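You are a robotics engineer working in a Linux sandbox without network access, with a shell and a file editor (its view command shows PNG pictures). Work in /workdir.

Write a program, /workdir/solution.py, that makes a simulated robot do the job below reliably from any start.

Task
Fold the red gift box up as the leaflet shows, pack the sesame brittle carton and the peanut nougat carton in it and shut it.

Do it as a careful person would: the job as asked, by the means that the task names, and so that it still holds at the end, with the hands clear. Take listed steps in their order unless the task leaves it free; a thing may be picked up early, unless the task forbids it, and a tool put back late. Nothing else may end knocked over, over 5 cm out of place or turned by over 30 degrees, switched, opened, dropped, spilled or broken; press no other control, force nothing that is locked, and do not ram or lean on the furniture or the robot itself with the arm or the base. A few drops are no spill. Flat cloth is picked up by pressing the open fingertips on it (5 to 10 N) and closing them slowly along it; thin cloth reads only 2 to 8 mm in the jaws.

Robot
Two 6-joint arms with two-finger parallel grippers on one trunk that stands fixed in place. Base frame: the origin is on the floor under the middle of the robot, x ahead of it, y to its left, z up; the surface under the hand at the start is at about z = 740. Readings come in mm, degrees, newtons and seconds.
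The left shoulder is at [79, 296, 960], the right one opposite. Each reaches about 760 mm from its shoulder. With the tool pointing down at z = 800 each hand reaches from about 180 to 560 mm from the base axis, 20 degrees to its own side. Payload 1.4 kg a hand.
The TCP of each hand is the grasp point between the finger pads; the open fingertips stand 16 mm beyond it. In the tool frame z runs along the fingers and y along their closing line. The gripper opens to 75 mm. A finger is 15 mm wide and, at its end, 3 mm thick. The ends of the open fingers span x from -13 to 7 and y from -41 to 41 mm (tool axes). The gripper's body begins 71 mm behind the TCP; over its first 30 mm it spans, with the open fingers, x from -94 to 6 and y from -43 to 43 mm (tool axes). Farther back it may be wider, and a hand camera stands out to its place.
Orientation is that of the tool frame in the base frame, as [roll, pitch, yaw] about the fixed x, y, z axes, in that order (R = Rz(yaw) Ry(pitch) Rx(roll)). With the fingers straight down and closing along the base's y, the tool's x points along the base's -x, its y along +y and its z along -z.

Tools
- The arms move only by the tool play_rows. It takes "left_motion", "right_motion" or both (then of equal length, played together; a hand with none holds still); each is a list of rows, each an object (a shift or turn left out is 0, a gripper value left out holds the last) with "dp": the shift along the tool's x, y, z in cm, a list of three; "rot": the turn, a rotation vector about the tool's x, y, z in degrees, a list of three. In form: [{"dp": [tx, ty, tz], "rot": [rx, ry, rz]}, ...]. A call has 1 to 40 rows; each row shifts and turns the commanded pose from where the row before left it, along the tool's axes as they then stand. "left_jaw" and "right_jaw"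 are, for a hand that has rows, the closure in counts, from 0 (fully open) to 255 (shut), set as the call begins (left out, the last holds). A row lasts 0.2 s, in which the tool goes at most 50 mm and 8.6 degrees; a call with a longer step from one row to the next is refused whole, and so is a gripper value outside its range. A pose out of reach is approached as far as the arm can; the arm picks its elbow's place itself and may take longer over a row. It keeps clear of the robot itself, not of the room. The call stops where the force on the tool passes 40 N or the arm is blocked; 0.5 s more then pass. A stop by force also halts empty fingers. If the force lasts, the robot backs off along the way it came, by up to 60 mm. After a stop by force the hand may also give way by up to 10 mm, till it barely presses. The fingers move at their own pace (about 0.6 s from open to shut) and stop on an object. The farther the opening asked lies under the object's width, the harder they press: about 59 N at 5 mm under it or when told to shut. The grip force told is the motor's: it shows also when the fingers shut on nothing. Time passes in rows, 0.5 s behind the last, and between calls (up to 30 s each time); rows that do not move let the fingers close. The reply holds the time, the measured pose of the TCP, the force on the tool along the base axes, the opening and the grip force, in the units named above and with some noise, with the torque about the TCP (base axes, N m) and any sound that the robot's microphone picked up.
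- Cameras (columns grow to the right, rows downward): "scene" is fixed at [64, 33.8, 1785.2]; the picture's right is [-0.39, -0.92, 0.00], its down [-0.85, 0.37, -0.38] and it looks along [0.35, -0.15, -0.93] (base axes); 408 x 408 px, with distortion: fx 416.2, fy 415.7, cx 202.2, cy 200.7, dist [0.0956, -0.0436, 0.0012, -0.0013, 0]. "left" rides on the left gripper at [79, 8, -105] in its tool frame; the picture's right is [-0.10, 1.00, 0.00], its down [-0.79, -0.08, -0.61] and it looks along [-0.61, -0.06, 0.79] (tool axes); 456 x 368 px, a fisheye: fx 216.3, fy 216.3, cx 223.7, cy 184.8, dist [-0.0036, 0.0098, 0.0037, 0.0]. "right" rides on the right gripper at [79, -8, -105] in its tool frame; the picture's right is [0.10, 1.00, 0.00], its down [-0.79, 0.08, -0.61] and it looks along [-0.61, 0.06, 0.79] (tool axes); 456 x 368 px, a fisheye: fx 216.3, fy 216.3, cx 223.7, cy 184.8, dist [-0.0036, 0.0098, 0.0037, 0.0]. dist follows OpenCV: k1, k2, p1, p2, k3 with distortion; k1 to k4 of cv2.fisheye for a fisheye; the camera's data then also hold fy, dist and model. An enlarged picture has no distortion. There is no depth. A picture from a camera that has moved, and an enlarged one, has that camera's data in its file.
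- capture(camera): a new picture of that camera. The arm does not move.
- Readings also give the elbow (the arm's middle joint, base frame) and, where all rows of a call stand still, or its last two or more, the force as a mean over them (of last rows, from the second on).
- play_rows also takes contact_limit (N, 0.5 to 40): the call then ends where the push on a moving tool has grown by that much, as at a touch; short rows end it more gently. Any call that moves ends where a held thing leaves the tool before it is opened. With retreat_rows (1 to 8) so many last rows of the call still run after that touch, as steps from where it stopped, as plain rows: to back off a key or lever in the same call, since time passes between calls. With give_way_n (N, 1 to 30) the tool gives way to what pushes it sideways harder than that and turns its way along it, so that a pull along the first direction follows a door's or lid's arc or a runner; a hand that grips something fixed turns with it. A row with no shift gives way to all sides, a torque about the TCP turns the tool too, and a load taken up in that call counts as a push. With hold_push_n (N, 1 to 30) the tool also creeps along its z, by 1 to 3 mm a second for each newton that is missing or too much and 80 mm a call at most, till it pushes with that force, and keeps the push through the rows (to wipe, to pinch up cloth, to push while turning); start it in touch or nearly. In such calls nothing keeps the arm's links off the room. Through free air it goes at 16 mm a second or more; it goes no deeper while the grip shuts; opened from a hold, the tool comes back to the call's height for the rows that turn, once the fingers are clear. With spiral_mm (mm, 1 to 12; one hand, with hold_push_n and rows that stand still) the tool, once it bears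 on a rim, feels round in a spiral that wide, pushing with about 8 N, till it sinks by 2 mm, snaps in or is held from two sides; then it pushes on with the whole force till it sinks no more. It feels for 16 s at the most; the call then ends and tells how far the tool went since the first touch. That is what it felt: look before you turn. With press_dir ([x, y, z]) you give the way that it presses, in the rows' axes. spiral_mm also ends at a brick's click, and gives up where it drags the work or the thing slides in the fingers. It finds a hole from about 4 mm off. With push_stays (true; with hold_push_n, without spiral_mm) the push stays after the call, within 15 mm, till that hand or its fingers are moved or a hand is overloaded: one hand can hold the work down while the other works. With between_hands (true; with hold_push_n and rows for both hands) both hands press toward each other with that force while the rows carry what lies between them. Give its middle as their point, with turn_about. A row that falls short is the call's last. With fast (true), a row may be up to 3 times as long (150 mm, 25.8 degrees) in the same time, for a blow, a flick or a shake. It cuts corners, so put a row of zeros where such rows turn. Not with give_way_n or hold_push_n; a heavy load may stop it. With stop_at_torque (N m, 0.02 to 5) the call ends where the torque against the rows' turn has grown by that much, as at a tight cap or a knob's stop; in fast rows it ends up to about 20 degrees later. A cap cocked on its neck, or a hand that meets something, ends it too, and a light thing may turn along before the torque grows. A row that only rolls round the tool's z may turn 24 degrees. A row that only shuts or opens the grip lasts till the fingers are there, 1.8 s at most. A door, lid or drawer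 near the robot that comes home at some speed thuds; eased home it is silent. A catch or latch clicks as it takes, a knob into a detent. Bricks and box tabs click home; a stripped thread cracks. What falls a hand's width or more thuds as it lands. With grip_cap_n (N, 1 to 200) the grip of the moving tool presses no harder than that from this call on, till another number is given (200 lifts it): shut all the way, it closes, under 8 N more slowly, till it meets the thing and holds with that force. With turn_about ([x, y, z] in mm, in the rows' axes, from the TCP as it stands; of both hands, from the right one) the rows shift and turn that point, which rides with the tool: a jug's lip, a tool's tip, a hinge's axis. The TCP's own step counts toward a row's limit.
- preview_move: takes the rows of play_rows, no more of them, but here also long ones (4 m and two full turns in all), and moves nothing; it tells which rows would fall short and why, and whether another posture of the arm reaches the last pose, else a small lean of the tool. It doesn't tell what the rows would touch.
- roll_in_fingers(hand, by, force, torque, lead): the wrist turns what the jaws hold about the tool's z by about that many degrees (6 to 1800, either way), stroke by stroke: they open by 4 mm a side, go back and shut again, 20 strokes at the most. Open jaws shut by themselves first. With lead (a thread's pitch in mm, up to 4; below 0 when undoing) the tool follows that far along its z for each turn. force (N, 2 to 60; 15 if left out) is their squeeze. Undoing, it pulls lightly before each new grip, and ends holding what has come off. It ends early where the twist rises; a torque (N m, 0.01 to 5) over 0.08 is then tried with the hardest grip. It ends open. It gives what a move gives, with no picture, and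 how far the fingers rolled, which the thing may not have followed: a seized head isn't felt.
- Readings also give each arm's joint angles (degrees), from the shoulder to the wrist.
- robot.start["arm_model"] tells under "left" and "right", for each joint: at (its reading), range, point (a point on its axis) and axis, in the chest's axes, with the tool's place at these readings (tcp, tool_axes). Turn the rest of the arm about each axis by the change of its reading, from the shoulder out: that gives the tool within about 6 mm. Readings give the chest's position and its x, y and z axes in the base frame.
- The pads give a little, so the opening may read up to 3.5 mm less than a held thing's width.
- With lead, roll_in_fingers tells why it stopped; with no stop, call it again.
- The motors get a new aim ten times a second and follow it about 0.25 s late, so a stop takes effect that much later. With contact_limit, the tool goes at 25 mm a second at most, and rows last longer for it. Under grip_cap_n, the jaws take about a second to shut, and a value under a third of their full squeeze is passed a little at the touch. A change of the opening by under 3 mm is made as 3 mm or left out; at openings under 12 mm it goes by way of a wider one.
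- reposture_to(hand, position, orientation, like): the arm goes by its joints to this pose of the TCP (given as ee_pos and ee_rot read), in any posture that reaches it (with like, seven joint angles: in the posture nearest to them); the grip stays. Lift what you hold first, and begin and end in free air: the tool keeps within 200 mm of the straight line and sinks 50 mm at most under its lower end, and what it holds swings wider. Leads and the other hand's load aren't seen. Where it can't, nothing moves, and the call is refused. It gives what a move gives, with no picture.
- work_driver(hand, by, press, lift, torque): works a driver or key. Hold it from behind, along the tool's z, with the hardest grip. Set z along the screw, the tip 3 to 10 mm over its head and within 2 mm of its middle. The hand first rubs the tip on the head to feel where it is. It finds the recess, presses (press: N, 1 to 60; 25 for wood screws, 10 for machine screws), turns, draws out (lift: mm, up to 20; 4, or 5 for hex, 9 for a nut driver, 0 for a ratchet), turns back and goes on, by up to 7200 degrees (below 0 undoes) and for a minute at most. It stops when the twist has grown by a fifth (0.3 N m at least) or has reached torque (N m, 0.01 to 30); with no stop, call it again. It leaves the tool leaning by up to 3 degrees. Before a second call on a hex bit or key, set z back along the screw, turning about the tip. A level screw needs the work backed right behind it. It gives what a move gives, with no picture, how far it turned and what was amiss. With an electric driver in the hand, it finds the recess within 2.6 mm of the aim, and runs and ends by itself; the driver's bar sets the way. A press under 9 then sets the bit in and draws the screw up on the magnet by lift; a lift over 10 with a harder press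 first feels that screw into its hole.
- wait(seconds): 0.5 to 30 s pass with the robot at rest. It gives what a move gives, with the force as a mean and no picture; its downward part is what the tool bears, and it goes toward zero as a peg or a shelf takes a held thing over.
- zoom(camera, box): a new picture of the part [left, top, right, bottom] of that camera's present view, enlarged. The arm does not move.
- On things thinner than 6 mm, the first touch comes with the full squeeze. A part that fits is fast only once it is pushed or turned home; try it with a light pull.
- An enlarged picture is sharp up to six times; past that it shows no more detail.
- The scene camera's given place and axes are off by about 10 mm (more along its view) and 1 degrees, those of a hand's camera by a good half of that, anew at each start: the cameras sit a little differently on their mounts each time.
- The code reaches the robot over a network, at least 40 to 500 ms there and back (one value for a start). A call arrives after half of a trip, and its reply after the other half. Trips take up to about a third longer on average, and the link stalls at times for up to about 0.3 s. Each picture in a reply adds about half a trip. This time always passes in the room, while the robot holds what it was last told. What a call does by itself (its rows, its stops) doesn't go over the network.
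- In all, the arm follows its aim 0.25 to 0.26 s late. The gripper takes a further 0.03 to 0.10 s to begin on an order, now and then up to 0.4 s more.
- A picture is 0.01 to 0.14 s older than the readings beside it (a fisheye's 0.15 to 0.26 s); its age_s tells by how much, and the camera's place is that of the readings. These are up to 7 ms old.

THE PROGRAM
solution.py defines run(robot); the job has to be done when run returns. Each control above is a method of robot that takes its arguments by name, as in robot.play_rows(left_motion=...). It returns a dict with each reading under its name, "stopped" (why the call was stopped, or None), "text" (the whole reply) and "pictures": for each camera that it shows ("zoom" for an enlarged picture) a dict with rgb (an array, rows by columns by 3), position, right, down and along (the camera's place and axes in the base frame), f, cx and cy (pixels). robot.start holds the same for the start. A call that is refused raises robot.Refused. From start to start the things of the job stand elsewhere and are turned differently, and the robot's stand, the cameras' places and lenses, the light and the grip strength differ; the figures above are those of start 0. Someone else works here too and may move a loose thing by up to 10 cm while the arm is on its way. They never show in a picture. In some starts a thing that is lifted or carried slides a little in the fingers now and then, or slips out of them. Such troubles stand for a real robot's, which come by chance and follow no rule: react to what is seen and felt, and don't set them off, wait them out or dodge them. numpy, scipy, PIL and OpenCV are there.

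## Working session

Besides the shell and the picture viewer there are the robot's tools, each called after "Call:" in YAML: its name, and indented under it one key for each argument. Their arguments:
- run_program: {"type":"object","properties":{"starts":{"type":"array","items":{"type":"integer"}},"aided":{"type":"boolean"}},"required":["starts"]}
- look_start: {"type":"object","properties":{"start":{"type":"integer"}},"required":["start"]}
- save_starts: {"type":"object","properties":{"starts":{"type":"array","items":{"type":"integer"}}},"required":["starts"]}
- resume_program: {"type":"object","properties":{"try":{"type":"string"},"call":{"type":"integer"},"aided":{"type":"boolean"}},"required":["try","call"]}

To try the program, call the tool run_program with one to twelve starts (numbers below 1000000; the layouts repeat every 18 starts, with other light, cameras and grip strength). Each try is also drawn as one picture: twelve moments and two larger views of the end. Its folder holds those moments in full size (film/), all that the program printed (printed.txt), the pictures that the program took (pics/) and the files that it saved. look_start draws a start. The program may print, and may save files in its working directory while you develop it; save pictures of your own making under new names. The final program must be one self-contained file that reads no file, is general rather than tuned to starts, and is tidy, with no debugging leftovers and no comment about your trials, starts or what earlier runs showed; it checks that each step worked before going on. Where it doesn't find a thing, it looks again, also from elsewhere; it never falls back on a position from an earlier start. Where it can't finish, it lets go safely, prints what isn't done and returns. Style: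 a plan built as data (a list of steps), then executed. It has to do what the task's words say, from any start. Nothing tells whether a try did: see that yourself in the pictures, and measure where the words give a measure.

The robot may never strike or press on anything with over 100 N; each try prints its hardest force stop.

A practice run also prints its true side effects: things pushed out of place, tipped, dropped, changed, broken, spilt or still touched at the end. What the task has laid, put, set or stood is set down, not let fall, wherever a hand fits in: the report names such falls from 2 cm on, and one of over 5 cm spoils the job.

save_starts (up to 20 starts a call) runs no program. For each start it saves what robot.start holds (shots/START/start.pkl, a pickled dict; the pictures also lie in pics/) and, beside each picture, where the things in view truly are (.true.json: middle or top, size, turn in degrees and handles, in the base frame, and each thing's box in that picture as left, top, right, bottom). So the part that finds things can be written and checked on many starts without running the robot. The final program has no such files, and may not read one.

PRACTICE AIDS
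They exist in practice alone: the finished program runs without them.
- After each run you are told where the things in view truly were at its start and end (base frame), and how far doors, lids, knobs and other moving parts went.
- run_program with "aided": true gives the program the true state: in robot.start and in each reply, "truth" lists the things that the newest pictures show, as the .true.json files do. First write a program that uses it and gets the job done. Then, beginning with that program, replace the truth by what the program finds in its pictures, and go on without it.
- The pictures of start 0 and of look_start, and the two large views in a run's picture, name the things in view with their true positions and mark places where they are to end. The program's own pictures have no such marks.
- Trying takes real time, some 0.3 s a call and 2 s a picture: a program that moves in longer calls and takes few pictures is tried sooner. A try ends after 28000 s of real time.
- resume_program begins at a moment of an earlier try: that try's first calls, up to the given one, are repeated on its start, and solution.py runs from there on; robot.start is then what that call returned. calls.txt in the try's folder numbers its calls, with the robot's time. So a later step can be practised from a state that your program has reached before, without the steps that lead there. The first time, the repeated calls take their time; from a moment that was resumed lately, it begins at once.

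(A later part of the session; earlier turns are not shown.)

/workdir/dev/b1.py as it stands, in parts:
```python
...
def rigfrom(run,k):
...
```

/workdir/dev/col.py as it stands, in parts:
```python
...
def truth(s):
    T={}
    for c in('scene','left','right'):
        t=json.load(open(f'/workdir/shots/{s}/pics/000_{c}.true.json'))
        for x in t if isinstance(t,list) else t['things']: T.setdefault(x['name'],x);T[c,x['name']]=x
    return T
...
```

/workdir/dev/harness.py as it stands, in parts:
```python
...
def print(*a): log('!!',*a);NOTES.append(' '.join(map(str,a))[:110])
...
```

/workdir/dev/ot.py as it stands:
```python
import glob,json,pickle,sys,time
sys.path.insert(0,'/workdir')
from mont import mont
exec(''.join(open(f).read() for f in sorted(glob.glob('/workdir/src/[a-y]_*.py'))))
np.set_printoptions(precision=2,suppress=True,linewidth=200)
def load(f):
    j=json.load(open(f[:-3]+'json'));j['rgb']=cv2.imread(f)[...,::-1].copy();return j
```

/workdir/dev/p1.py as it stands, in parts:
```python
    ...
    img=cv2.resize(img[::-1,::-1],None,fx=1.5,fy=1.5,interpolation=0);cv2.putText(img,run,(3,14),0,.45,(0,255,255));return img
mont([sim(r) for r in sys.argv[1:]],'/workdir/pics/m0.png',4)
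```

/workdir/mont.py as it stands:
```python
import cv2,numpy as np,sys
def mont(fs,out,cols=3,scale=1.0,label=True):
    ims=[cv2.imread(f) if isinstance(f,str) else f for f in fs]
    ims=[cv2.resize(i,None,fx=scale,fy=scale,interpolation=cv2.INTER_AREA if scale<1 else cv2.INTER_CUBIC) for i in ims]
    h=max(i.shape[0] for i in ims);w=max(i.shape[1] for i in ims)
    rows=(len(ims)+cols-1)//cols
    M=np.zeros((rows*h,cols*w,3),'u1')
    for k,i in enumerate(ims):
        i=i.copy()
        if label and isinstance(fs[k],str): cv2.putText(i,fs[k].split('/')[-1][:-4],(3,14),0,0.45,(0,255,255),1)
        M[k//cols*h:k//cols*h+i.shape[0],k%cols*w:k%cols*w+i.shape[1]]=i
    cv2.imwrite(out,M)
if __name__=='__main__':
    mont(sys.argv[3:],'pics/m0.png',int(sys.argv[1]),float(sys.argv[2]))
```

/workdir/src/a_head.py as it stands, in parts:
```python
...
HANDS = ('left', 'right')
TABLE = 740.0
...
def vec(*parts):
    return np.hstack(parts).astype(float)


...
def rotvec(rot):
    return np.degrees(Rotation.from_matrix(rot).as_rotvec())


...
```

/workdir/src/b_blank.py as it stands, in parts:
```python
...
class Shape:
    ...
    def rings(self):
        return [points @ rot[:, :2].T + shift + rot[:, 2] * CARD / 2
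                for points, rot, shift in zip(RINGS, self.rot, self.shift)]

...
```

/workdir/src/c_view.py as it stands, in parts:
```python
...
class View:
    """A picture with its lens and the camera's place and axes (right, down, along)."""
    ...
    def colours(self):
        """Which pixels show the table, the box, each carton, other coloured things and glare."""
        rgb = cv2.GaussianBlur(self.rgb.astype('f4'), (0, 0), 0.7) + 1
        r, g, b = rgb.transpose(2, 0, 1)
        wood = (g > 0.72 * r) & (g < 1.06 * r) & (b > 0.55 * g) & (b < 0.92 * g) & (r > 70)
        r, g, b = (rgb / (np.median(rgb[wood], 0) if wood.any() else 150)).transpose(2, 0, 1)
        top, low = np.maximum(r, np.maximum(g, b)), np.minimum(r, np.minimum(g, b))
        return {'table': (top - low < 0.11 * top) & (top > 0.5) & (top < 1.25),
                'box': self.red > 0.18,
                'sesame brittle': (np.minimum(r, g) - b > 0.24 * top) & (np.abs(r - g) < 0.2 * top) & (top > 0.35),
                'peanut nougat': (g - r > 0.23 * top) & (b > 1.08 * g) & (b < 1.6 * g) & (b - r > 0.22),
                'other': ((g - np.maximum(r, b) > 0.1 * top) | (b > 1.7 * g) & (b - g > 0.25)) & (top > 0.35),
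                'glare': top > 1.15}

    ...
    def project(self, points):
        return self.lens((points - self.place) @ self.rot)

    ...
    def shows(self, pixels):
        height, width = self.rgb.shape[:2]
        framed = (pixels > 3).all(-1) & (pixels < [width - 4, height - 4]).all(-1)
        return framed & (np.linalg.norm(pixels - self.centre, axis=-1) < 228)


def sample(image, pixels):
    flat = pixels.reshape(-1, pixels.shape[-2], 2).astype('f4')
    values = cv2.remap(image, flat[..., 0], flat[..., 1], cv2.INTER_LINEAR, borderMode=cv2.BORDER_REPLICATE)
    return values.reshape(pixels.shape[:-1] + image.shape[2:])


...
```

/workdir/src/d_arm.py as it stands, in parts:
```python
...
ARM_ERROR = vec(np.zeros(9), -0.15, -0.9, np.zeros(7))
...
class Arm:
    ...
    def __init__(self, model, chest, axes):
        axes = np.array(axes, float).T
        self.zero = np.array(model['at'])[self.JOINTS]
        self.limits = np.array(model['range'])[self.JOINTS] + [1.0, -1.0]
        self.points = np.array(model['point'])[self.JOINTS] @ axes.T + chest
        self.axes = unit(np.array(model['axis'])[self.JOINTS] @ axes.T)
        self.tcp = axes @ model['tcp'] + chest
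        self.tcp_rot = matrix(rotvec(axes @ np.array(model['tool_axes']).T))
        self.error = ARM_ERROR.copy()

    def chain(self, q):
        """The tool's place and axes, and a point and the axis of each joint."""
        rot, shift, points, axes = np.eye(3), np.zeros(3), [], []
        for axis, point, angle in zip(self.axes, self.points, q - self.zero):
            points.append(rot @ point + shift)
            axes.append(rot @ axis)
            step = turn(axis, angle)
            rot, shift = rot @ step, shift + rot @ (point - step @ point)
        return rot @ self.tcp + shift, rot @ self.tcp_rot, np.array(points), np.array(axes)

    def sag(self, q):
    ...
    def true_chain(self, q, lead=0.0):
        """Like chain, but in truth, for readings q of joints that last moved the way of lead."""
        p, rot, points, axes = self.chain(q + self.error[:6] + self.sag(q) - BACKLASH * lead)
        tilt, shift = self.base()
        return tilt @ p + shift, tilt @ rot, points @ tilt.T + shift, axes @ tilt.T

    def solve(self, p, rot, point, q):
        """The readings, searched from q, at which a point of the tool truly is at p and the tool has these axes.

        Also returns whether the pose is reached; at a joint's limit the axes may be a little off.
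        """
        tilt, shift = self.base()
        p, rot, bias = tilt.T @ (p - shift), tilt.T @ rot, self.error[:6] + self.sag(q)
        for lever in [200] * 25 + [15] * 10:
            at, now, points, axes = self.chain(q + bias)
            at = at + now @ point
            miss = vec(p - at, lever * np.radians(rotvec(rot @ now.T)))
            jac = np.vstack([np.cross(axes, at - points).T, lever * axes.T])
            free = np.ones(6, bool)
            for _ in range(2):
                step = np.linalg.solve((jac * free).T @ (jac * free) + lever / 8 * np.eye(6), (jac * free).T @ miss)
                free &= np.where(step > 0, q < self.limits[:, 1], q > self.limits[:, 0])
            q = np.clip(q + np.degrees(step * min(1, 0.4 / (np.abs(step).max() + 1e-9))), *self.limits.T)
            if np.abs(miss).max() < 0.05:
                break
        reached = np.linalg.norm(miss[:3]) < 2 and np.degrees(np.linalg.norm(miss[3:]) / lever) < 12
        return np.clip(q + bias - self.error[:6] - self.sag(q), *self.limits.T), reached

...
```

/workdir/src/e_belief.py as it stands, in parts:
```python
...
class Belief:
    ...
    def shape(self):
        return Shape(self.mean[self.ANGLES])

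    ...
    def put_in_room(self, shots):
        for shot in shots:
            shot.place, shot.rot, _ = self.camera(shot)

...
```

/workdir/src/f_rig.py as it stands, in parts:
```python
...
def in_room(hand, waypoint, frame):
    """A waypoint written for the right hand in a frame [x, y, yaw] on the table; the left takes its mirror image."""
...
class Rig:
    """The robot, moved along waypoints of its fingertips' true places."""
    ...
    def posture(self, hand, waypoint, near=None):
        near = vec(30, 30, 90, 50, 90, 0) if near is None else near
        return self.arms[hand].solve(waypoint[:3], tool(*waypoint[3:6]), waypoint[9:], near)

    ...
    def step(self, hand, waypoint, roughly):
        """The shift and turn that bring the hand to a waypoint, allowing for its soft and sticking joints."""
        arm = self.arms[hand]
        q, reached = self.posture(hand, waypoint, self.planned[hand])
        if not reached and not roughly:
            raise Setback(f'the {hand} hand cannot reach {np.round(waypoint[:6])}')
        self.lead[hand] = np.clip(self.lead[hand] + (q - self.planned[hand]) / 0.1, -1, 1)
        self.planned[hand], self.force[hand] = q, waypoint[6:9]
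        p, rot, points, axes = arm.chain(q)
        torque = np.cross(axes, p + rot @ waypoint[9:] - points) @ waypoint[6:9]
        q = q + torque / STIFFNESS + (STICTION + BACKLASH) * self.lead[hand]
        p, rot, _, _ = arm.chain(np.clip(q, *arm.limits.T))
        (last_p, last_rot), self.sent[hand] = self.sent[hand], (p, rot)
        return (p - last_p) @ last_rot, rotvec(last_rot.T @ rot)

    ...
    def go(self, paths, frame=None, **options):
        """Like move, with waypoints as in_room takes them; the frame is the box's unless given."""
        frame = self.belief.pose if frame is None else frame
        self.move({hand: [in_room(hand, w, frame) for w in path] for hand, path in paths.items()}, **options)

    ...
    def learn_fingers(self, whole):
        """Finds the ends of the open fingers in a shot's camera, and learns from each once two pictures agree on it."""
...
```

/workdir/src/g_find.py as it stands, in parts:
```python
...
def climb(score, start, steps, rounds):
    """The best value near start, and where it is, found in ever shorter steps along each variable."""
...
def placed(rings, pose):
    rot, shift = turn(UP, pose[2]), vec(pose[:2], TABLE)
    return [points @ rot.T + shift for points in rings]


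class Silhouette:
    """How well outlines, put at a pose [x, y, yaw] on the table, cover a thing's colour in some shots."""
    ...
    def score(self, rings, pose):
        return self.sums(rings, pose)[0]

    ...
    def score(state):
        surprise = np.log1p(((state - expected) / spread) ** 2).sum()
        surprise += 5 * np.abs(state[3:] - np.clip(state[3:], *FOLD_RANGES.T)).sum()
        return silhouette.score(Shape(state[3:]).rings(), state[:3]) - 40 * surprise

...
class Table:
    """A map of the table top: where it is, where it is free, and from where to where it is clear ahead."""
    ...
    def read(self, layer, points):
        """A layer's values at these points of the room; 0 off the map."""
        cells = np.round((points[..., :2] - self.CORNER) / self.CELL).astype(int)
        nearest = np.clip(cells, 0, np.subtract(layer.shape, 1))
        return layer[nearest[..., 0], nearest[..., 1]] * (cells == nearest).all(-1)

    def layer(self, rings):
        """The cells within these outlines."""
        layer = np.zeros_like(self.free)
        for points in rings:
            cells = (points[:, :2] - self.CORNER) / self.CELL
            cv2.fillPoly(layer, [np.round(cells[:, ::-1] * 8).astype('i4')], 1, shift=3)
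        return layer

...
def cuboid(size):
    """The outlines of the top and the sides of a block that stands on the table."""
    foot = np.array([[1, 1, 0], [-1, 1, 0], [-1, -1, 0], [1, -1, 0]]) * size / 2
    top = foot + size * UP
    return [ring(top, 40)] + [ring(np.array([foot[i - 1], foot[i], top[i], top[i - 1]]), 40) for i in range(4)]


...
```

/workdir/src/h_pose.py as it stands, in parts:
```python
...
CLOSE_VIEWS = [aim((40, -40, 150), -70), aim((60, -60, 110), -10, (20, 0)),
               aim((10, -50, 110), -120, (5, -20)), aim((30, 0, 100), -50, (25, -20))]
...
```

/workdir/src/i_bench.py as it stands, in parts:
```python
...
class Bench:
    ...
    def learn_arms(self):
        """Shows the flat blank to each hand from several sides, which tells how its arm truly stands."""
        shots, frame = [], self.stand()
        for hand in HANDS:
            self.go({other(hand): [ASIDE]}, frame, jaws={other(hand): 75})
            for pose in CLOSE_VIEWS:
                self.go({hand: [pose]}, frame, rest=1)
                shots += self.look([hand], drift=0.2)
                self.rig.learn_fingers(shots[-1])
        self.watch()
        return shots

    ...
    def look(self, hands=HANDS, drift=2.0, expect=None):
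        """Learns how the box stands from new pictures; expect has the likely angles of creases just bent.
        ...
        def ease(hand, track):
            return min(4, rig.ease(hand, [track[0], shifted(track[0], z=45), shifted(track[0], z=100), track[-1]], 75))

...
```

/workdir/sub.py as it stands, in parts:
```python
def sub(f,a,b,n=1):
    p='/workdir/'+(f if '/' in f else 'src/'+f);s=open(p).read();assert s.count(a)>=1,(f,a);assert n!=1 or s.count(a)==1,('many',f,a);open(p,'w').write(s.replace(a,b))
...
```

View /workdir/runs/075_start11/film.png

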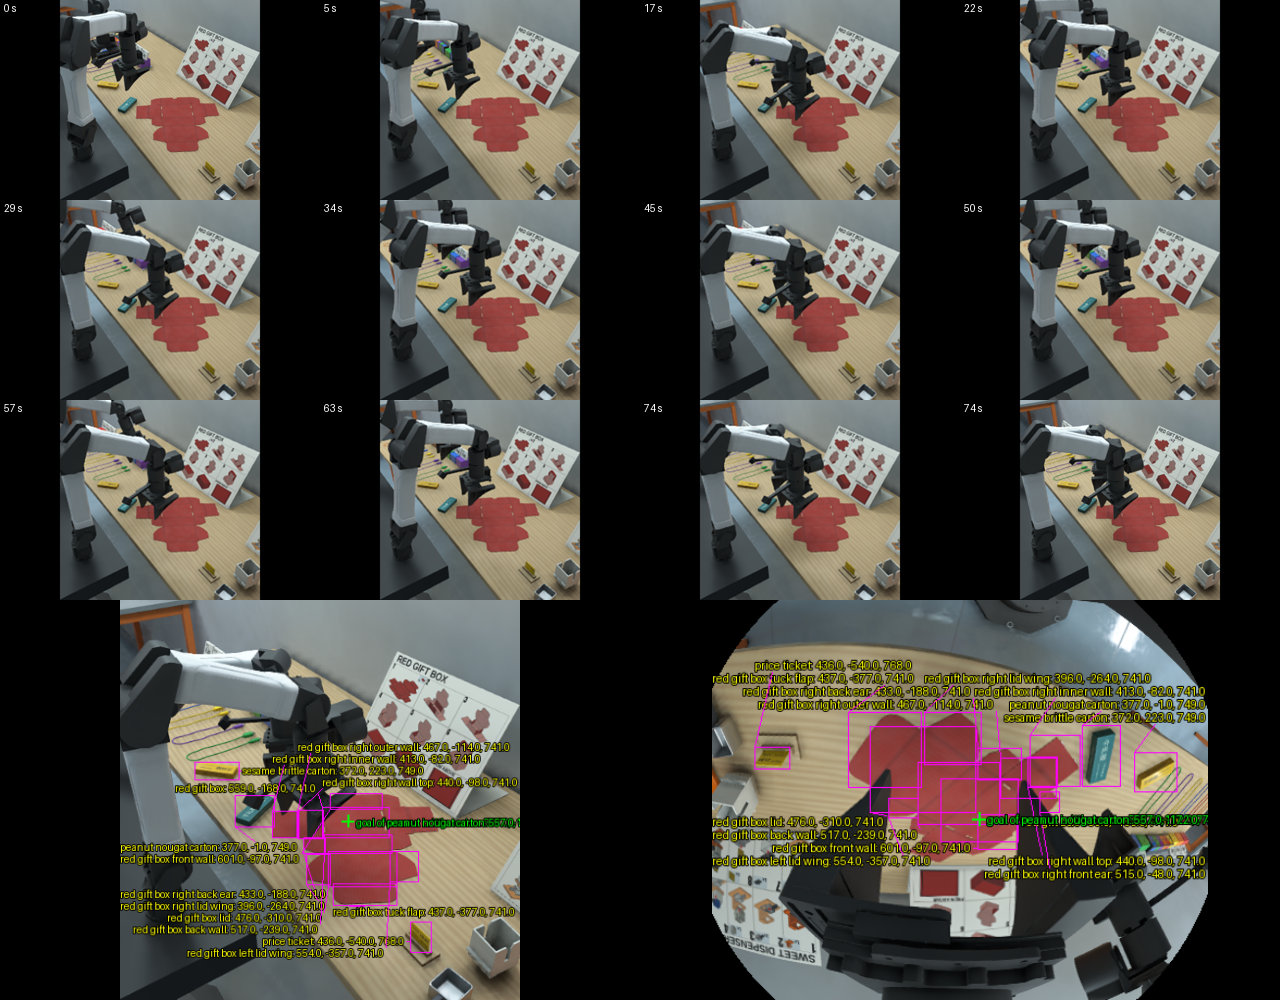

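```bash
cd /workdir && cat > /tmp/a.py <<'E'
exec(open('/workdir/dev/ot.py').read())
L,A=pickle.load(open('/workdir/runs/075_start11/looks.pkl','rb'))
class Fake: start=pickle.load(open('/workdir/shots/11/start.pkl','rb'))
g=Rig(Fake);r=L[0];g.belief.mean[:]=r['mean'];print(g.belief.pose,[g.arms[h].error for h in HANDS])
q=r['shots'][0]['q'];a=g.arms['left'];print('read',q,a.true_chain(q)[0],a.limits.T)
w=in_room('left',CLOSE_VIEWS[0],vec(420,-70,-102));print(w,g.posture('left',w))
for k in (0,2,4): print(L[k]['shots'][0]['q'])
E
python3 /tmp/a.py; cat runs/075_start11/pics/*21*left.json | head -c 600; ls runs/075_start11/pics | head -30 | tr '\n' ' '
```

```text
[ 551.   -164.57  150.08] [array([ 0.37,  0.38,  0.33,  3.81,  1.53, -2.21,  9.11,  1.29,  2.39, -0.  , -0.91, -0.  , -2.52, -2.32, -3.44,  0.14, -0.14,  0.18]), array([ 0.68,  0.06,  0.02, -2.19,  0.34,  1.65, -9.36, -1.74,  4.36, -0.14, -0.89,  0.01,  0.51, -1.11,  9.85, -0.03, -0.1 , -0.05])]
read [43.8 61.9 26.5 76.8 87.6 14.1] [416.16 -51.58 901.24] [[-147.  -87.    3.  -87.    3. -117.]
 [ 172.  117.  174.   87.  177.  117.]]
[389.19 -22.56 890.   148.     0.     0.     0.     0.     0.     1.     0.    16.  ] (array([43.58, 62.62, 24.91, 87.  , 87.8 , 14.17]), np.True_)
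[43.8 61.9 26.5 76.8 87.6 14.1]
[44.  60.7 27.3 76.9 87.7 14. ]
[43.8 63.3 22.7 76.8 87.7 14. ]
000_left.json 000_left.png 000_right.json 000_right.png 000_scene.json 000_scene.png 004_left.json 004_left.png 005_zoom.json 005_zoom.png 006_zoom.json 006_zoom.png 007_right.json 007_right.png 008_zoom.json 008_zoom.png 009_zoom.json 009_zoom.png 014_left.json 014_left.png 015_zoom.json 015_zoom.png 016_zoom.json 016_zoom.png 017_right.json 017_right.png 019_zoom.json 019_zoom.png 020_zoom.json 020_zoom.png cat: 'runs/075_start11/pics/*21*left.json': No such file or directory
```

```bash
cd /workdir && cat src/e_belief.py; cat dev/b1.py; ls runs/075_start11/pics | grep -v zoom | grep png | tr '\n' ' '
```

```text
# ---------------------------------------------------------------- what the pictures have shown so far

class Belief:
    """A Kalman filter over the errors of the arms and cameras, the box's place and the angle of each crease."""
    ARM = {'left': slice(0, 18), 'right': slice(18, 36)}
    BOX, ANGLES, BLANK = slice(36, 39), slice(39, None), slice(36, None)

    def __init__(self, arms):
        self.arms = arms
        self.mean = vec(ARM_ERROR, ARM_ERROR, np.zeros(3 + len(FOLDS)))
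        self.cov = np.diag(vec(ARM_SPREAD, ARM_SPREAD, 50, 50, 20, [0.3] * len(FOLDS)) ** 2)
        self.free = np.ones(len(FOLDS), bool)
        for hand in HANDS:
            arms[hand].error = self.mean[self.ARM[hand]]

    @property
    def pose(self):
        return self.mean[self.BOX].copy()

    @property
    def origin(self):
        return vec(self.mean[self.BOX][:2], TABLE)

    @property
    def yaw(self):
        return self.mean[self.BOX][2]

    @property
    def shape(self):
        return Shape(self.mean[self.ANGLES])

    def angle(self, fold):
        return self.mean[self.ANGLES][FOLDS.index(fold)]

    def to_box(self, point):
        return (point - self.origin) @ turn(UP, self.yaw)

    def save(self):
        return self.mean.copy(), self.cov.copy()

    def restore(self, saved):
        self.mean[:], self.cov[:] = saved

    def assume(self, fold, angle, spread):
        """Forgets a crease's angle and takes this one."""
        i = self.ANGLES.start + FOLDS.index(fold)
        self.cov[i, :] = self.cov[:, i] = 0
        self.mean[i], self.cov[i, i] = angle, spread ** 2

    def fix(self, angles):
        """These creases can no longer leave these angles."""
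        for fold, angle in angles.items():
            self.assume(fold, angle, 0.5)
            self.free[FOLDS.index(fold)] = False

    def loosen(self, mm):
        """The box may have slid by about so much, and the creases that are bent may have crept."""
        bent = self.free & (np.abs(self.mean[self.ANGLES]) > 3)
        self.cov[self.BLANK, self.BLANK] += np.diag(vec(mm, mm, mm / 2.5, 1.2 * bent)) ** 2

    def camera(self, shot):
        """A shot's camera in the room: place, axes, and how these shift and turn with the state."""
        jac = np.zeros((6, len(self.mean)))
        arm = self.arms[shot.camera]
        p, rot, points, axes = arm.true_chain(shot.q, shot.lead)
        given = rot @ shot.mount[1]
        place = p + rot @ shot.mount[0] + given @ arm.error[12:15]
        part = jac[:, self.ARM[shot.camera]]
        part[:3, :6], part[3:, :6] = np.radians(np.cross(axes, place - points)).T, axes.T
        part[:3, 6:9] = part[3:, 9:12] = np.eye(3)
        part[:3, 9:12] = np.radians(np.cross(np.eye(3), place - points[0])).T
        part[:3, 12:15] = part[3:, 15:18] = given
        return place, given @ matrix(arm.error[15:18]), jac

    def put_in_room(self, shots):
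        for shot in shots:
            shot.place, shot.rot, _ = self.camera(shot)

    def set_view(self, shot, local=np.zeros(6)):
        """Puts the shot's camera into the box frame and tells how it moves there with the state."""
        place, rot, jac = self.camera(shot)
        jac[:2, self.BOX.start:self.BOX.start + 2] = -np.eye(2)
        jac[:, self.BOX.start + 2] = -vec(np.radians(np.cross(UP, place - self.origin)), UP)
        back = turn(UP, -self.yaw)
        shot.place, shot.rot = self.to_box(place) + local[:3], matrix(local[3:]) @ back @ rot
        return np.vstack([back @ jac[:3], back @ jac[3:]])

    def fit(self, shot):
        """Lays the blank's outline on the picture's and learns from it; returns the share of it that matched."""
        size = len(self.mean)
        before = vec(self.mean, np.zeros(6))
        prior = np.diag(vec(np.zeros(size), [shot.play] * 3, [shot.play / 4] * 3) ** 2)
        prior[:size, :size] = self.cov
        firmness = np.linalg.inv(prior)
        state, share = before.copy(), 0.0
        for widen in (3, 2.5, 1.8, 1.2, 0.7, 0.4, 0.2, 0.1):
            moves = np.c_[self.set_view(shot, state[size:]), np.eye(6)]
            shape = self.shape
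            points, panel, pixels, normals, weight = outline_points(shot, shape)
            if len(points) < 10:
                share = 0.0
                break
            pull = np.stack([((shot.project(points + 0.1 * e) - pixels) * normals).sum(1) * 10 for e in np.eye(3)], 1)
            jac = -np.c_[pull, np.radians(np.cross(points - shot.place, pull))] @ moves
            swing = np.cross(shape.axis[None], points[:, None] - shape.pivot[None])
            jac[:, self.ANGLES.start:size] = np.radians(np.einsum('nkj,nj->nk', swing, pull)) * CARRIED[panel]
            reach = np.minimum(widen * np.sqrt(((jac @ prior) * jac).sum(1)), 12 * widen) + 2.5
            miss = find_edges(shot, pixels, normals, reach)
            found = np.isfinite(miss)
            miss, step = np.where(found, miss, 0), np.zeros(len(state))
            for scale in (2, 3, 4, 5, 5):
                trust = found * weight / ((1 + ((miss - jac @ step) * scale / reach) ** 2) * (0.6 + reach / 6)) ** 2
                gained = firmness + jac.T @ (jac * trust[:, None])
                step = np.linalg.solve(gained, jac.T @ (trust * miss) - firmness @ (state - before))
            state += step
            self.mean[:] = state[:size]
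            share = np.mean(found & (np.abs(miss - jac @ step) < 1))
        if share < 0.45:
            self.mean[:] = before[:size]
            self.set_view(shot)
        else:
            self.set_view(shot, state[size:])
            self.cov = np.linalg.inv(gained)[:size, :size]
        return share

    def finger_ray(self, shot, point):
        """The way from a hand's camera to a point of its tool, in the camera's axes."""
        error = self.arms[shot.camera].error
        return unit(((point - shot.mount[0]) @ shot.mount[1] - error[12:15]) @ matrix(error[15:18]))

    def learn_finger(self, shot, point, pixel):
        """Learns from where a known point of the tool shows in its own camera."""
        columns = np.arange(12, 18) + self.ARM[shot.camera].start
        before = self.mean.copy()
        for _ in range(3):
            expected = shot.lens(self.finger_ray(shot, point))
            jac = np.zeros((2, len(self.mean)))
            for i in columns:
                self.mean[i] += 0.01
                jac[:, i] = (shot.lens(self.finger_ray(shot, point)) - expected) / 0.01
                self.mean[i] -= 0.01
            gain = self.cov @ jac.T @ np.linalg.inv(jac @ self.cov @ jac.T + (shot.focal[0] / 800) ** 2 * np.eye(2))
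            self.mean[:] = before + gain @ (pixel - expected + jac @ (self.mean - before))
        self.cov -= gain @ jac @ self.cov


exec(open('/workdir/dev/ot.py').read());exec(open('/workdir/dev/clear.py').read())
def rigfrom(run,k):
    d=pickle.load(open('/workdir/runs/%s/ck_%02d.pkl'%(run,k),'rb'))
    rig=Rig.__new__(Rig);rig.__dict__.update(d['rig']);rig.arms={}
    for h in HANDS: a=rig.arms[h]=Arm.__new__(Arm);a.__dict__.update(d['arms'][h])
    b=rig.belief=Belief.__new__(Belief);b.__dict__.update(d['belief']);b.arms=rig.arms
    for h in HANDS: rig.arms[h].error=b.mean[b.ARM[h]]
    job=Job.__new__(Job);job.__dict__.update(d['job']);job.rig,job.belief,job.go=rig,b,rig.go
    job.table=Table.__new__(Table);job.table.__dict__.update(d['table'])
    T=job.table
    if T.free.shape[1]==235: T.free,T.top=[np.pad(np.pad(a,((0,0),(40,0)),mode='edge'),((0,0),(0,5))) for a in(T.free,T.top)]
    return job
if __name__=='__main__':
  for run,pose in(('072_start10',vec(248,166.4,59.3)),('072_start1',vec(200,253,9.5))):
    j=rigfrom(run,4);a=j.rig.arms['left'];print(a.error,j.cartons)
    for z in(50,42,37,9):
        w=j.grasp('left',pose,z,14);q,ok=j.rig.posture('left',w);p,R,_,_=a.chain(q)
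        print(z,w[3],p.round(),(p+HAND_CORNERS@R.T).round().tolist(),body_gap(cloud(a,q,62,'left')),a.clears_body(q))
  OUT,A=pickle.load(open('/workdir/runs/058_start3/probe.pkl','rb'));D=pickle.load(open('/workdir/dev/bound.pkl','rb'))
  a=Arm.__new__(Arm);a.__dict__.update(A['right']);B=D['body',"the arm would meet the robot's body"]
  print(len(B),np.mean([a.clears_body(q['right']) for q in B]),{k:len(v) for k,v in D.items()})
  for q in B:
    if a.clears_body(q['right']):
        p,R,_,_=a.chain(q['right']);print(p.round(),(p+HAND_CORNERS@R.T).round().tolist(),body_gap(cloud(a,q['right'],75,'right')))
  print(OUT[0][2]);print(OUT[-1][2]);print([t for _,_,t in OUT if 'short' not in t][:2])
000_left.png 000_right.png 000_scene.png 004_left.png 007_right.png 014_left.png 017_right.png 024_left.png 028_left.png 031_right.png 035_left.png 036_right.png 040_left.png 045_left.png 046_right.png 051_left.png 052_right.png 056_left.png 060_left.png 062_right.png 066_left.png 067_right.png 071_left.png 076_left.png 077_right.png 082_left.png 083_right.png 087_left.png 
```

```bash
cd /workdir && cat >> /tmp/a.py <<'E'
import cv2
def load(run,name):
    d=json.load(open(f'/workdir/runs/{run}/pics/{name}.json'));d=d.get('camera',d) if isinstance(d.get('camera'),dict) else d
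    d['rgb']=cv2.imread(f'/workdir/runs/{run}/pics/{name}.png')[...,::-1].copy();return d
d=load('075_start11','024_left');print({k:v for k,v in d.items() if k!='rgb'})
s=View(d);s.__dict__.update(r['shots'][0]);b=g.belief;b.put_in_room([s]);sil=Silhouette([s],'box');R=b.shape.rings();q0=s.q.copy()
img=s.rgb.copy()
def draw(c):
    for p in placed(R,b.pose): cv2.polylines(img,[s.project(p).round().astype('i4')],True,c,1)
draw((0,255,0))
def sc(dq): s.q=q0+dq;b.put_in_room([s]);return sil.score(R,b.pose)
print(sc(np.zeros(6)))
for j in range(6):
    st=np.zeros(6);st[j]=4;print(j,climb(sc,np.zeros(6),st,5))
v,dq=climb(sc,np.zeros(6),[0,0,0,4,0,0],5);sc(dq);draw((0,0,255))
cv2.imwrite('/workdir/pics/m0.png',cv2.resize(img,None,fx=2,fy=2)[...,::-1])
E
python3 /tmp/a.py | tail -8
```

```text
{'position': [341.5, -4.5, 989.9], 'right': [0.589, 0.8043, -0.0792], 'down': [0.5296, -0.3101, 0.7895], 'along': [0.6104, -0.5069, -0.6086], 'f': 216.3, 'cx': 223.7, 'cy': 184.8, 'fy': 216.3, 'dist': [-0.0036, 0.0098, 0.0037, 0.0], 'model': 'fisheye', 'age_s': 0.165}
7232.0
0 (np.float64(7388.0), array([1.5, 0. , 0. , 0. , 0. , 0. ]))
1 (np.float64(14947.0), array([0.  , 5.25, 0.  , 0.  , 0.  , 0.  ]))
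2 (np.float64(16908.0), array([0.  , 0.  , 6.25, 0.  , 0.  , 0.  ]))
3 (np.float64(16366.0), array([0., 0., 0., 8., 0., 0.]))
4 (np.float64(7249.0), array([ 0. ,  0. ,  0. ,  0. , -0.5,  0. ]))
5 (np.float64(8013.0), array([  0.  ,   0.  ,   0.  ,   0.  ,   0.  , -12.25]))
```

View /workdir/pics/m0.png

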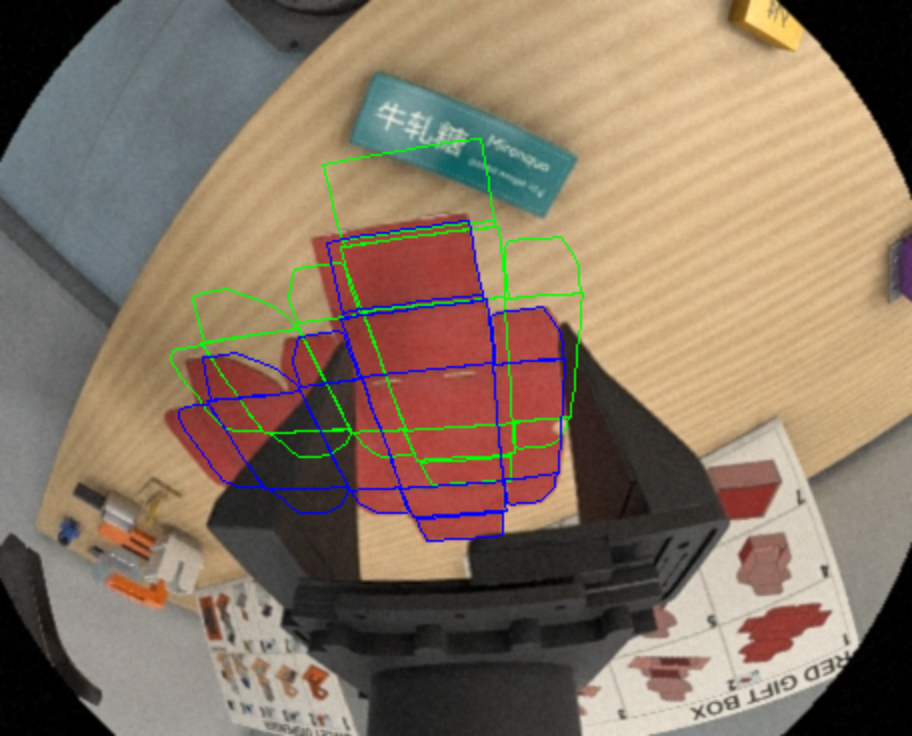

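```bash
cd /workdir && cat >> /tmp/a.py <<'E'
print('----')
b.mean[:36]=vec(ARM_ERROR,ARM_ERROR);b.mean[b.BOX]=559,-168,150
ims=[]
for n in('000_left','004_left','014_left','024_left','028_left','035_left','004_left','007_right','017_right'):
    s=View(load('075_start11',n));h=n[4:];a=g.arms[h];s.camera=h;s.mount=g.mount[h];s.lead=np.zeros(6)
    rot=s.rot@s.mount[1].T;p=s.place-rot@s.mount[0];q=vec(30,30,90,50,90,0)
    from scipy.optimize import least_squares
    q0=least_squares(lambda q:vec(a.chain(q)[0]-p,3*rotvec(a.chain(q)[1]@rot.T)),q).x
    sil=Silhouette([s],'box');v,dq=climb(sc,np.zeros(6),[2,0,0,4,0,0],5);print(n,q0,sc(0*dq),v,dq)
E
python3 /tmp/a.py | sed -n '/----/,$p'; python3 - <<'E'
exec(open('/workdir/dev/ot.py').read())
E=[]
for f in sorted(glob.glob('/workdir/runs/07*/looks.pkl')):
    L,A=pickle.load(open(f,'rb'))
    for h in HANDS: E.append(A[h]['error'][:6])
E=np.unique(np.round(E,1),axis=0);print(len(E),E.std(0),E.min(0),E.max(0));print(np.sort(E[:,3]))
E
```

```text
----
000_left [44.22 16.92 80.88 80.43 90.6  43.9 ] 1873.0 5416.0 [0.   0.   0.   4.75 0.   0.  ]
004_left [18.49  9.18 97.9  72.65 89.86 18.5 ] 2736.0 6192.0 [-0.12  0.    0.    5.75  0.    0.  ]
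014_left [ 19.09   1.71 110.55  47.08  86.46  -5.42] 1118.0 3944.0 [-1.62  0.    0.    7.    0.    0.  ]
024_left [43.75 61.79 26.72 76.33 87.58 14.05] 2712.0 14955.0 [-0.88  0.    0.   12.    0.    0.  ]
028_left [23.08 39.15 54.65 81.38 88.1  13.6 ] 5183.0 9070.0 [-0.75  0.    0.    6.    0.    0.  ]
035_left [ 23.46  28.68  75.23  51.77  82.21 -10.51] 4182.0 8621.0 [-1.75  0.    0.    6.    0.    0.  ]
004_left [18.49  9.18 97.9  72.65 89.86 18.5 ] 2736.0 6192.0 [-0.12  0.    0.    5.75  0.    0.  ]
007_right [18.19  9.51 97.87 72.7  89.67 18.57] 12744.0 15421.0 [-0.75  0.    0.   -2.    0.    0.  ]
017_right [ 18.64   1.16 110.9   47.33  85.79  -5.65] 18016.0 22454.0 [ 0.    0.    0.   -2.25  0.    0.  ]
38 [0.28 0.29 0.45 2.56 1.12 2.01] [-0.4 -0.3 -1.3 -6.2 -1.7 -4.3] [0.9 0.8 0.4 6.3 3.5 3.8]
[-6.2 -3.6 -3.3 -2.4 -2.3 -1.9 -1.8 -1.7 -1.7 -1.5 -1.1 -1.  -0.9 -0.7 -0.6 -0.5 -0.4 -0.1  0.   0.2  0.2  0.4  0.8  1.2  1.2  1.5  1.5  1.5  2.1  2.2  2.2  2.3  2.6  3.2  4.1  4.2  6.3  6.3]
```

```bash
cd /workdir && python3 - <<'E'
exec(open('/workdir/dev/ot.py').read())
R=[]
for f in sorted(glob.glob('/workdir/runs/0[67]*/looks.pkl')):
    L,A=pickle.load(open(f,'rb'))
    for r in L:
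        for s in r['shots']:
            if s['q'][3]>79 or s['q'][2]<40: R.append((f.split('/')[-2],s['call'],s['camera'],s['q'].round(1),round(A[s['camera']]['error'][3],1)))
print(len(R))
for r in sorted(R,key=lambda r:-r[3][3]-r[4])[:14]: print(r)
print()
for r in sorted(R,key=lambda r:r[3][2])[:10]: print(r)
E
grep -hE "d\[ *-?[0-9]+ +-?[0-9]+ +-?[0-9]+\]" runs/07[2-5]*/log.txt | python3 -c "
import sys,re
for l in sys.stdin:
    for m in re.finditer(r'd\[ *(-?\d+) +(-?\d+) +(-?\d+)\]',l):
        if max(abs(int(x)) for x in m.groups())>17 and 'out of reach' not in l and 'stopped' not in l: print(l[:170].rstrip())
" | cut -c12- | sort | awk '{k=$2; c[k]++; if(c[k]<3) print}' | head -30
```

```text
16
('072_start2', 17, 'left', array([42.9, 59. , 33.1, 86.9, 87.5,  9.3]), np.float64(-0.7))
('064_start0', 17, 'left', array([41.9, 52.1, 46.2, 84.3, 89.1, 11.7]), np.float64(-2.2))
('069_start0', 17, 'left', array([41.7, 52.1, 46.1, 84.3, 89. , 11.7]), np.float64(-2.4))
('075_start11', 35, 'left', array([44. , 60.7, 27.3, 76.9, 87.7, 14. ]), np.float64(4.1))
('075_start11', 35, 'left', array([44. , 60.7, 27.3, 76.9, 87.7, 14. ]), np.float64(4.1))
('075_start11', 21, 'left', array([43.8, 61.9, 26.5, 76.8, 87.6, 14.1]), np.float64(4.1))
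('075_start11', 21, 'left', array([43.8, 61.9, 26.5, 76.8, 87.6, 14.1]), np.float64(4.1))
('075_start11', 48, 'left', array([43.8, 63.3, 22.7, 76.8, 87.7, 14. ]), np.float64(4.1))
('075_start11', 48, 'left', array([43.8, 63.3, 22.7, 76.8, 87.7, 14. ]), np.float64(4.1))
('075_start11', 61, 'left', array([43.8, 61. , 26.1, 76.8, 87.8, 14. ]), np.float64(4.1))
('075_start11', 61, 'left', array([43.8, 61. , 26.1, 76.8, 87.8, 14. ]), np.float64(4.1))
('072_start7', 17, 'left', array([39.1, 51.7, 47.1, 82.2, 88.8,  7.7]), np.float64(-1.9))
('075_start11', 74, 'left', array([43.9, 59.6, 27.6, 75.7, 87.9, 14.2]), np.float64(4.1))
('075_start11', 74, 'left', array([43.9, 59.6, 27.6, 75.7, 87.9, 14.2]), np.float64(4.1))

('075_start11', 48, 'left', array([43.8, 63.3, 22.7, 76.8, 87.7, 14. ]), np.float64(4.1))
('075_start11', 48, 'left', array([43.8, 63.3, 22.7, 76.8, 87.7, 14. ]), np.float64(4.1))
('075_start11', 61, 'left', array([43.8, 61. , 26.1, 76.8, 87.8, 14. ]), np.float64(4.1))
('075_start11', 61, 'left', array([43.8, 61. , 26.1, 76.8, 87.8, 14. ]), np.float64(4.1))
('075_start11', 21, 'left', array([43.8, 61.9, 26.5, 76.8, 87.6, 14.1]), np.float64(4.1))
('075_start11', 21, 'left', array([43.8, 61.9, 26.5, 76.8, 87.6, 14.1]), np.float64(4.1))
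('060_start14', 180, 'right', array([21.2, 74.8, 26.7, 63. , 87.7, 17.4]), np.float64(-0.4))
('075_start11', 35, 'left', array([44. , 60.7, 27.3, 76.9, 87.7, 14. ]), np.float64(4.1))
('075_start11', 35, 'left', array([44. , 60.7, 27.3, 76.9, 87.7, 14. ]), np.float64(4.1))
('075_start11', 74, 'left', array([43.9, 59.6, 27.6, 75.7, 87.9, 14.2]), np.float64(4.1))
 mv learn_arms:1189<survey:1175  l[211 -42 150] d[-40  11  -4] F[ 7 -2 -3] o74.9
 mv learn_arms:1189<survey:1175  l[213 -42 150] d[-38  13   0] F[ 8 -2 -4] o74.9
 mv pinch:1448<raise_back_wall:1583  r[ 87  53 105] d[-15  13  18] F[-1  4 -1] o1.3 g25
 mv pinch:1448<raise_back_wall:1583  r[ 87  53 105] d[-16  20  22] F[-2  5 -1] o1.5 g28
 mv raise_back_wall:1580  r[ 87  53 105] d[-10  14  18] F[1 6 2] o1.7 g21
 mv raise_back_wall:1580  r[ 87  53 105] d[-15  13  18] F[-3  5  0] o1.5 g25
 mv raise_back_wall:1586  r[ 92  56 107] d[ 13 -24 -10] F[ 2 -9  0] o1.5 g28
```

```bash
cd /workdir && python3 - <<'E'
from sub import *
sub('d_arm.py',"self.limits = np.array(model['range'])","self.range = np.array(model['range'])")
sub('d_arm.py','''    def chain(self, q):''','''    @property
    def limits(self):
        """The readings at which the joints are within their range, both as read and in truth."""
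        return self.range - np.c_[np.minimum(self.error[:6], 0), np.maximum(self.error[:6], 0)]

    def chain(self, q):''')
sub('d_arm.py','''        p, rot, bias = tilt.T @ (p - shift), tilt.T @ rot, self.error[:6] + self.sag(q)
''','''        p, rot, bias = tilt.T @ (p - shift), tilt.T @ rot, self.error[:6] + self.sag(q)
        low, high = self.limits.T
''')
sub('d_arm.py','''q < self.limits[:, 1], q > self.limits[:, 0])''','''q < high, q > low)''')
sub('d_arm.py','''(np.abs(step).max() + 1e-9))), *self.limits.T)''','''(np.abs(step).max() + 1e-9))), low, high)''')
sub('d_arm.py','''self.sag(q), *self.limits.T), reached''','''self.sag(q), low, high), reached''')
sub('f_rig.py','''arm.chain(np.clip(q, *arm.limits.T))''','''arm.chain(np.clip(q, *arm.range.T))''')
sub('i_bench.py','''            for pose in CLOSE_VIEWS:
                self.go({hand: [pose]}, frame, rest=1)
                shots += self.look([hand], drift=0.2)
                self.rig.learn_fingers(shots[-1])
''','''            for pose in CLOSE_VIEWS:
                if self.rig.ease(hand, [in_room(hand, pose, frame)], 75) > 0:
                    self.go({hand: [pose]}, frame, rest=1)
                    shots += self.look([hand], drift=0.2)
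                    self.rig.learn_fingers(shots[-1])
''')
E
sed -i "s/a.__dict__.update(d\['arms'\]\[h\])/a.__dict__.update(d['arms'][h]);a.__dict__.setdefault('range',a.__dict__.get('limits'))/" dev/harness.py dev/b1.py; cat dev/p1.py
cat > dev/tb.py <<'E'
from scipy.optimize import least_squares
import cv2,os
def load(run,name):
    d=json.load(open(f'/workdir/runs/{run}/pics/{name}.json'))
    d['rgb']=cv2.imread(f'/workdir/runs/{run}/pics/{name}.png')[...,::-1].copy();return d
def shot_of(job,run,n):
    s=View(load(run,n));h=n[4:];a=job.rig.arms[h];s.camera=h;s.mount=job.rig.mount[h];s.lead=np.zeros(6);s.play=0.5
    rot=s.rot@s.mount[1].T;p=s.place-rot@s.mount[0]
    s.q=least_squares(lambda q:vec(a.chain(q)[0]-p,3*rotvec(a.chain(q)[1]@rot.T)),vec(30,30,90,50,90,0)).x
    return s
def survey_shots(job,run):
    N=[os.path.basename(f)[:-4] for f in sorted(glob.glob(f'/workdir/runs/{run}/pics/*t.png'))][2:16]
    S=[shot_of(job,run,n) for n in N];job.belief.put_in_room(S);return S
E
cat > /tmp/b.py <<'E'
__name__='x';exec(open('/workdir/dev/b1.py').read());exec(open('/workdir/dev/tb.py').read())
ims=[]
for run in sys.argv[1:]:
    j=rigfrom(run,1);S=survey_shots(j,run);T=Table(S)
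    cells=np.moveaxis(np.indices(T.free.shape),0,-1);P=np.dstack([T.CORNER+cells*T.CELL,np.full(cells.shape[:2],TABLE)]);oth=np.zeros(T.free.shape,'u1')
    for s in S: px=s.project(P);oth|=s.shows(px)&sample(s.colours['other'].astype('u1'),px)
    im=np.dstack([T.free*200,T.free*200,T.top*200]);im[oth>0]=0,255,0
    for n,(p,sz) in j.cartons.items(): im[T.layer(placed(cuboid(sz),p))>0]//=2
    ims.append(cv2.resize(im[::-1,::-1],None,fx=1.5,fy=1.5,interpolation=0))
cv2.imwrite('/workdir/pics/m0.png',np.vstack([np.hstack(ims[i:i+3]) for i in range(0,len(ims),3)]))
E
python3 - <<'E'
import sys;sys.path.insert(0,'/workdir')
from sub import *
sub('c_view.py',"""'other': ((g - np.maximum(r, b) > 0.1 * top) | (b > 1.7 * g) & (b - g > 0.25)) & (top > 0.35),""","""'other': (green | blue | purple) & (top > 0.35),""")
sub('c_view.py',"""        return {'table':""","""        green, blue = g - np.maximum(r, b) > 0.1 * top, (b > 1.7 * g) & (b - g > 0.25)
        purple = (r - g > 0.05 * top) & (b - r > 0.2 * top)
        return {'table':""")
E
python3 /tmp/b.py 075_start{4,5,6,15,12,9,1,16,17}
```

```text
exec(open('/workdir/dev/b1.py').read().split("if __name__")[0])
def sim(run,show=True):
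    j=rigfrom(run,1);j.packed=set();j.shots=[];j.check_cartons=lambda:None;b=j.belief;T=j.table;out=[];plan=make_plan()
    img=np.dstack([T.free*150+T.top*60]*3).astype('u1')
    def mark(rings,c): img[T.layer(rings)>0]=c
    for n,(p,s) in j.cartons.items(): mark(placed(cuboid(s),p),(0,160,255))
    def park(n,h,l,p): out.append('%d:%s %s->%s %s%d'%(k,n[:3],j.cartons[n][0].round().astype(int),p.round().astype(int),h[0],l));j.cartons[n]=(p,CARTON)
    j.park=park;j.watch=lambda:None;j.look=lambda **k:None
    def drag(goal):
        E=[]
        for h in HANDS:
            W=((0, 0), (25, 0), (45, 0), (45, 12), (-25, -5), (-45, -10));tr=[j.drag_track(h,goal,*w) for w in W]
            e=[min(4,j.rig.ease(h,[t[0],shifted(t[0],z=45),shifted(t[0],z=100),t[-1]],75)) for t in tr];i=int(np.argmax(e))
            if i or e[i]<4: E.append('%s%s=%.0f'%(h[0],W[i],e[i]))
        if E: out.append('drag'+' '.join(E))
    j.drag=j.pull=drag;t0=time.time()
    for k in range(1,15):
        if k==3: b.assume('right wing',11,1)
        if k>4: b.mean[b.ANGLES]=[{'back':88,'front':88*(k>5)}.get(f,0) for f in FOLDS]
        try: j.arrange([s.place for s in plan[k:]])
        except Setback as e: out.append('%d FAIL %s'%(k,e));break
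    W=np.any([j.work_room(s.place,j.work_pose(s.place)) for s in plan[1:]],0);img[W]=img[W]*vec(.6,.6,1)
    for n,(p,s) in j.cartons.items(): mark(placed(cuboid(s),p),(0,200,0))
    print(run,T.front,T.back,'%.0fs'%(time.time()-t0),' | '.join(out),[j.ways_to_pack(p)[:1] for p,s in j.cartons.values()],flush=True)
    img=cv2.resize(img[::-1,::-1],None,fx=1.5,fy=1.5,interpolation=0);cv2.putText(img,run,(3,14),0,.45,(0,255,255));return img
mont([sim(r) for r in sys.argv[1:]],'/workdir/pics/m0.png',4)
```

View /workdir/pics/m0.png

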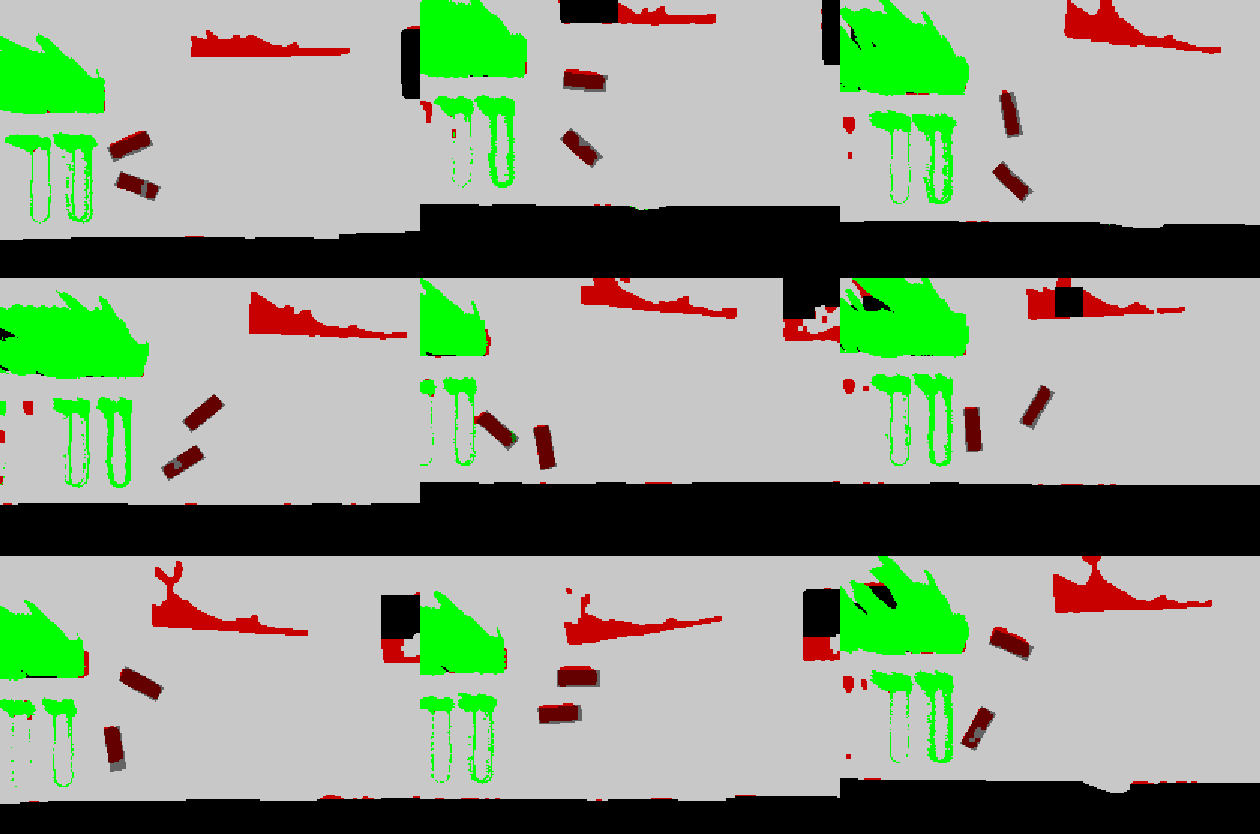

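```bash
cd /workdir && python3 - <<'E'
import json,glob
for k in range(18):
    D={}
    for f in glob.glob(f'/workdir/shots/{k}/pics/*.true.json')+glob.glob(f'/workdir/shots/{k+18}/pics/*.true.json'):
        d=json.load(open(f))
        for t in (d if isinstance(d,list) else d.get('things',d)):
            c=t.get('centre') or t.get('top')
            if 'gift box' not in t['name'] and 'carton' not in t['name'] and (c[1]<0 or t['name']=='green lead'): D[t['name']]=(round(c[0]),round(c[1]))
    print(k,'; '.join('%s %s'%(n[:12],v) for n,v in sorted(D.items(),key=lambda i:-i[1][1])[:4]))
E
python3 - <<'E'
import sys;sys.path.insert(0,'/workdir')
import glob,cv2,numpy as np
from mont import mont
ims=[]
for s in (15,12,4,17):
    N=sorted(glob.glob(f'/workdir/runs/075_start{s}/pics/*t.png'))[2:16]
    ims.append(cv2.imread([n for n in N if 'right' in n][-1]))
cv2.imwrite('/workdir/pics/m0.png',np.vstack([np.hstack(ims[:2]),np.hstack(ims[2:])]))
E
```

```text
0 green lead (372, 440); price ticket (386, -440); ticket rest (385, -440); wheel housin (465, -540)
1 
2 green lead (422, 290)
3 
4 green lead (272, 340)
5 green lead (372, 340)
6 green lead (322, 290)
7 green lead (372, 440)
8 
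9 green lead (372, 290)
10 green lead (322, 390)
11 green lead (422, 340); price ticket (436, -540); ticket rest (435, -540); wheel housin (515, -640)
12 green lead (372, 440); price ticket (386, -440); ticket rest (385, -440); wheel housin (465, -540)
13 green lead (322, 340)
14 green lead (422, 440); price ticket (436, -440); ticket rest (435, -440); wheel housin (515, -540)
15 green lead (322, 240)
16 
17 green lead (322, 290)
```

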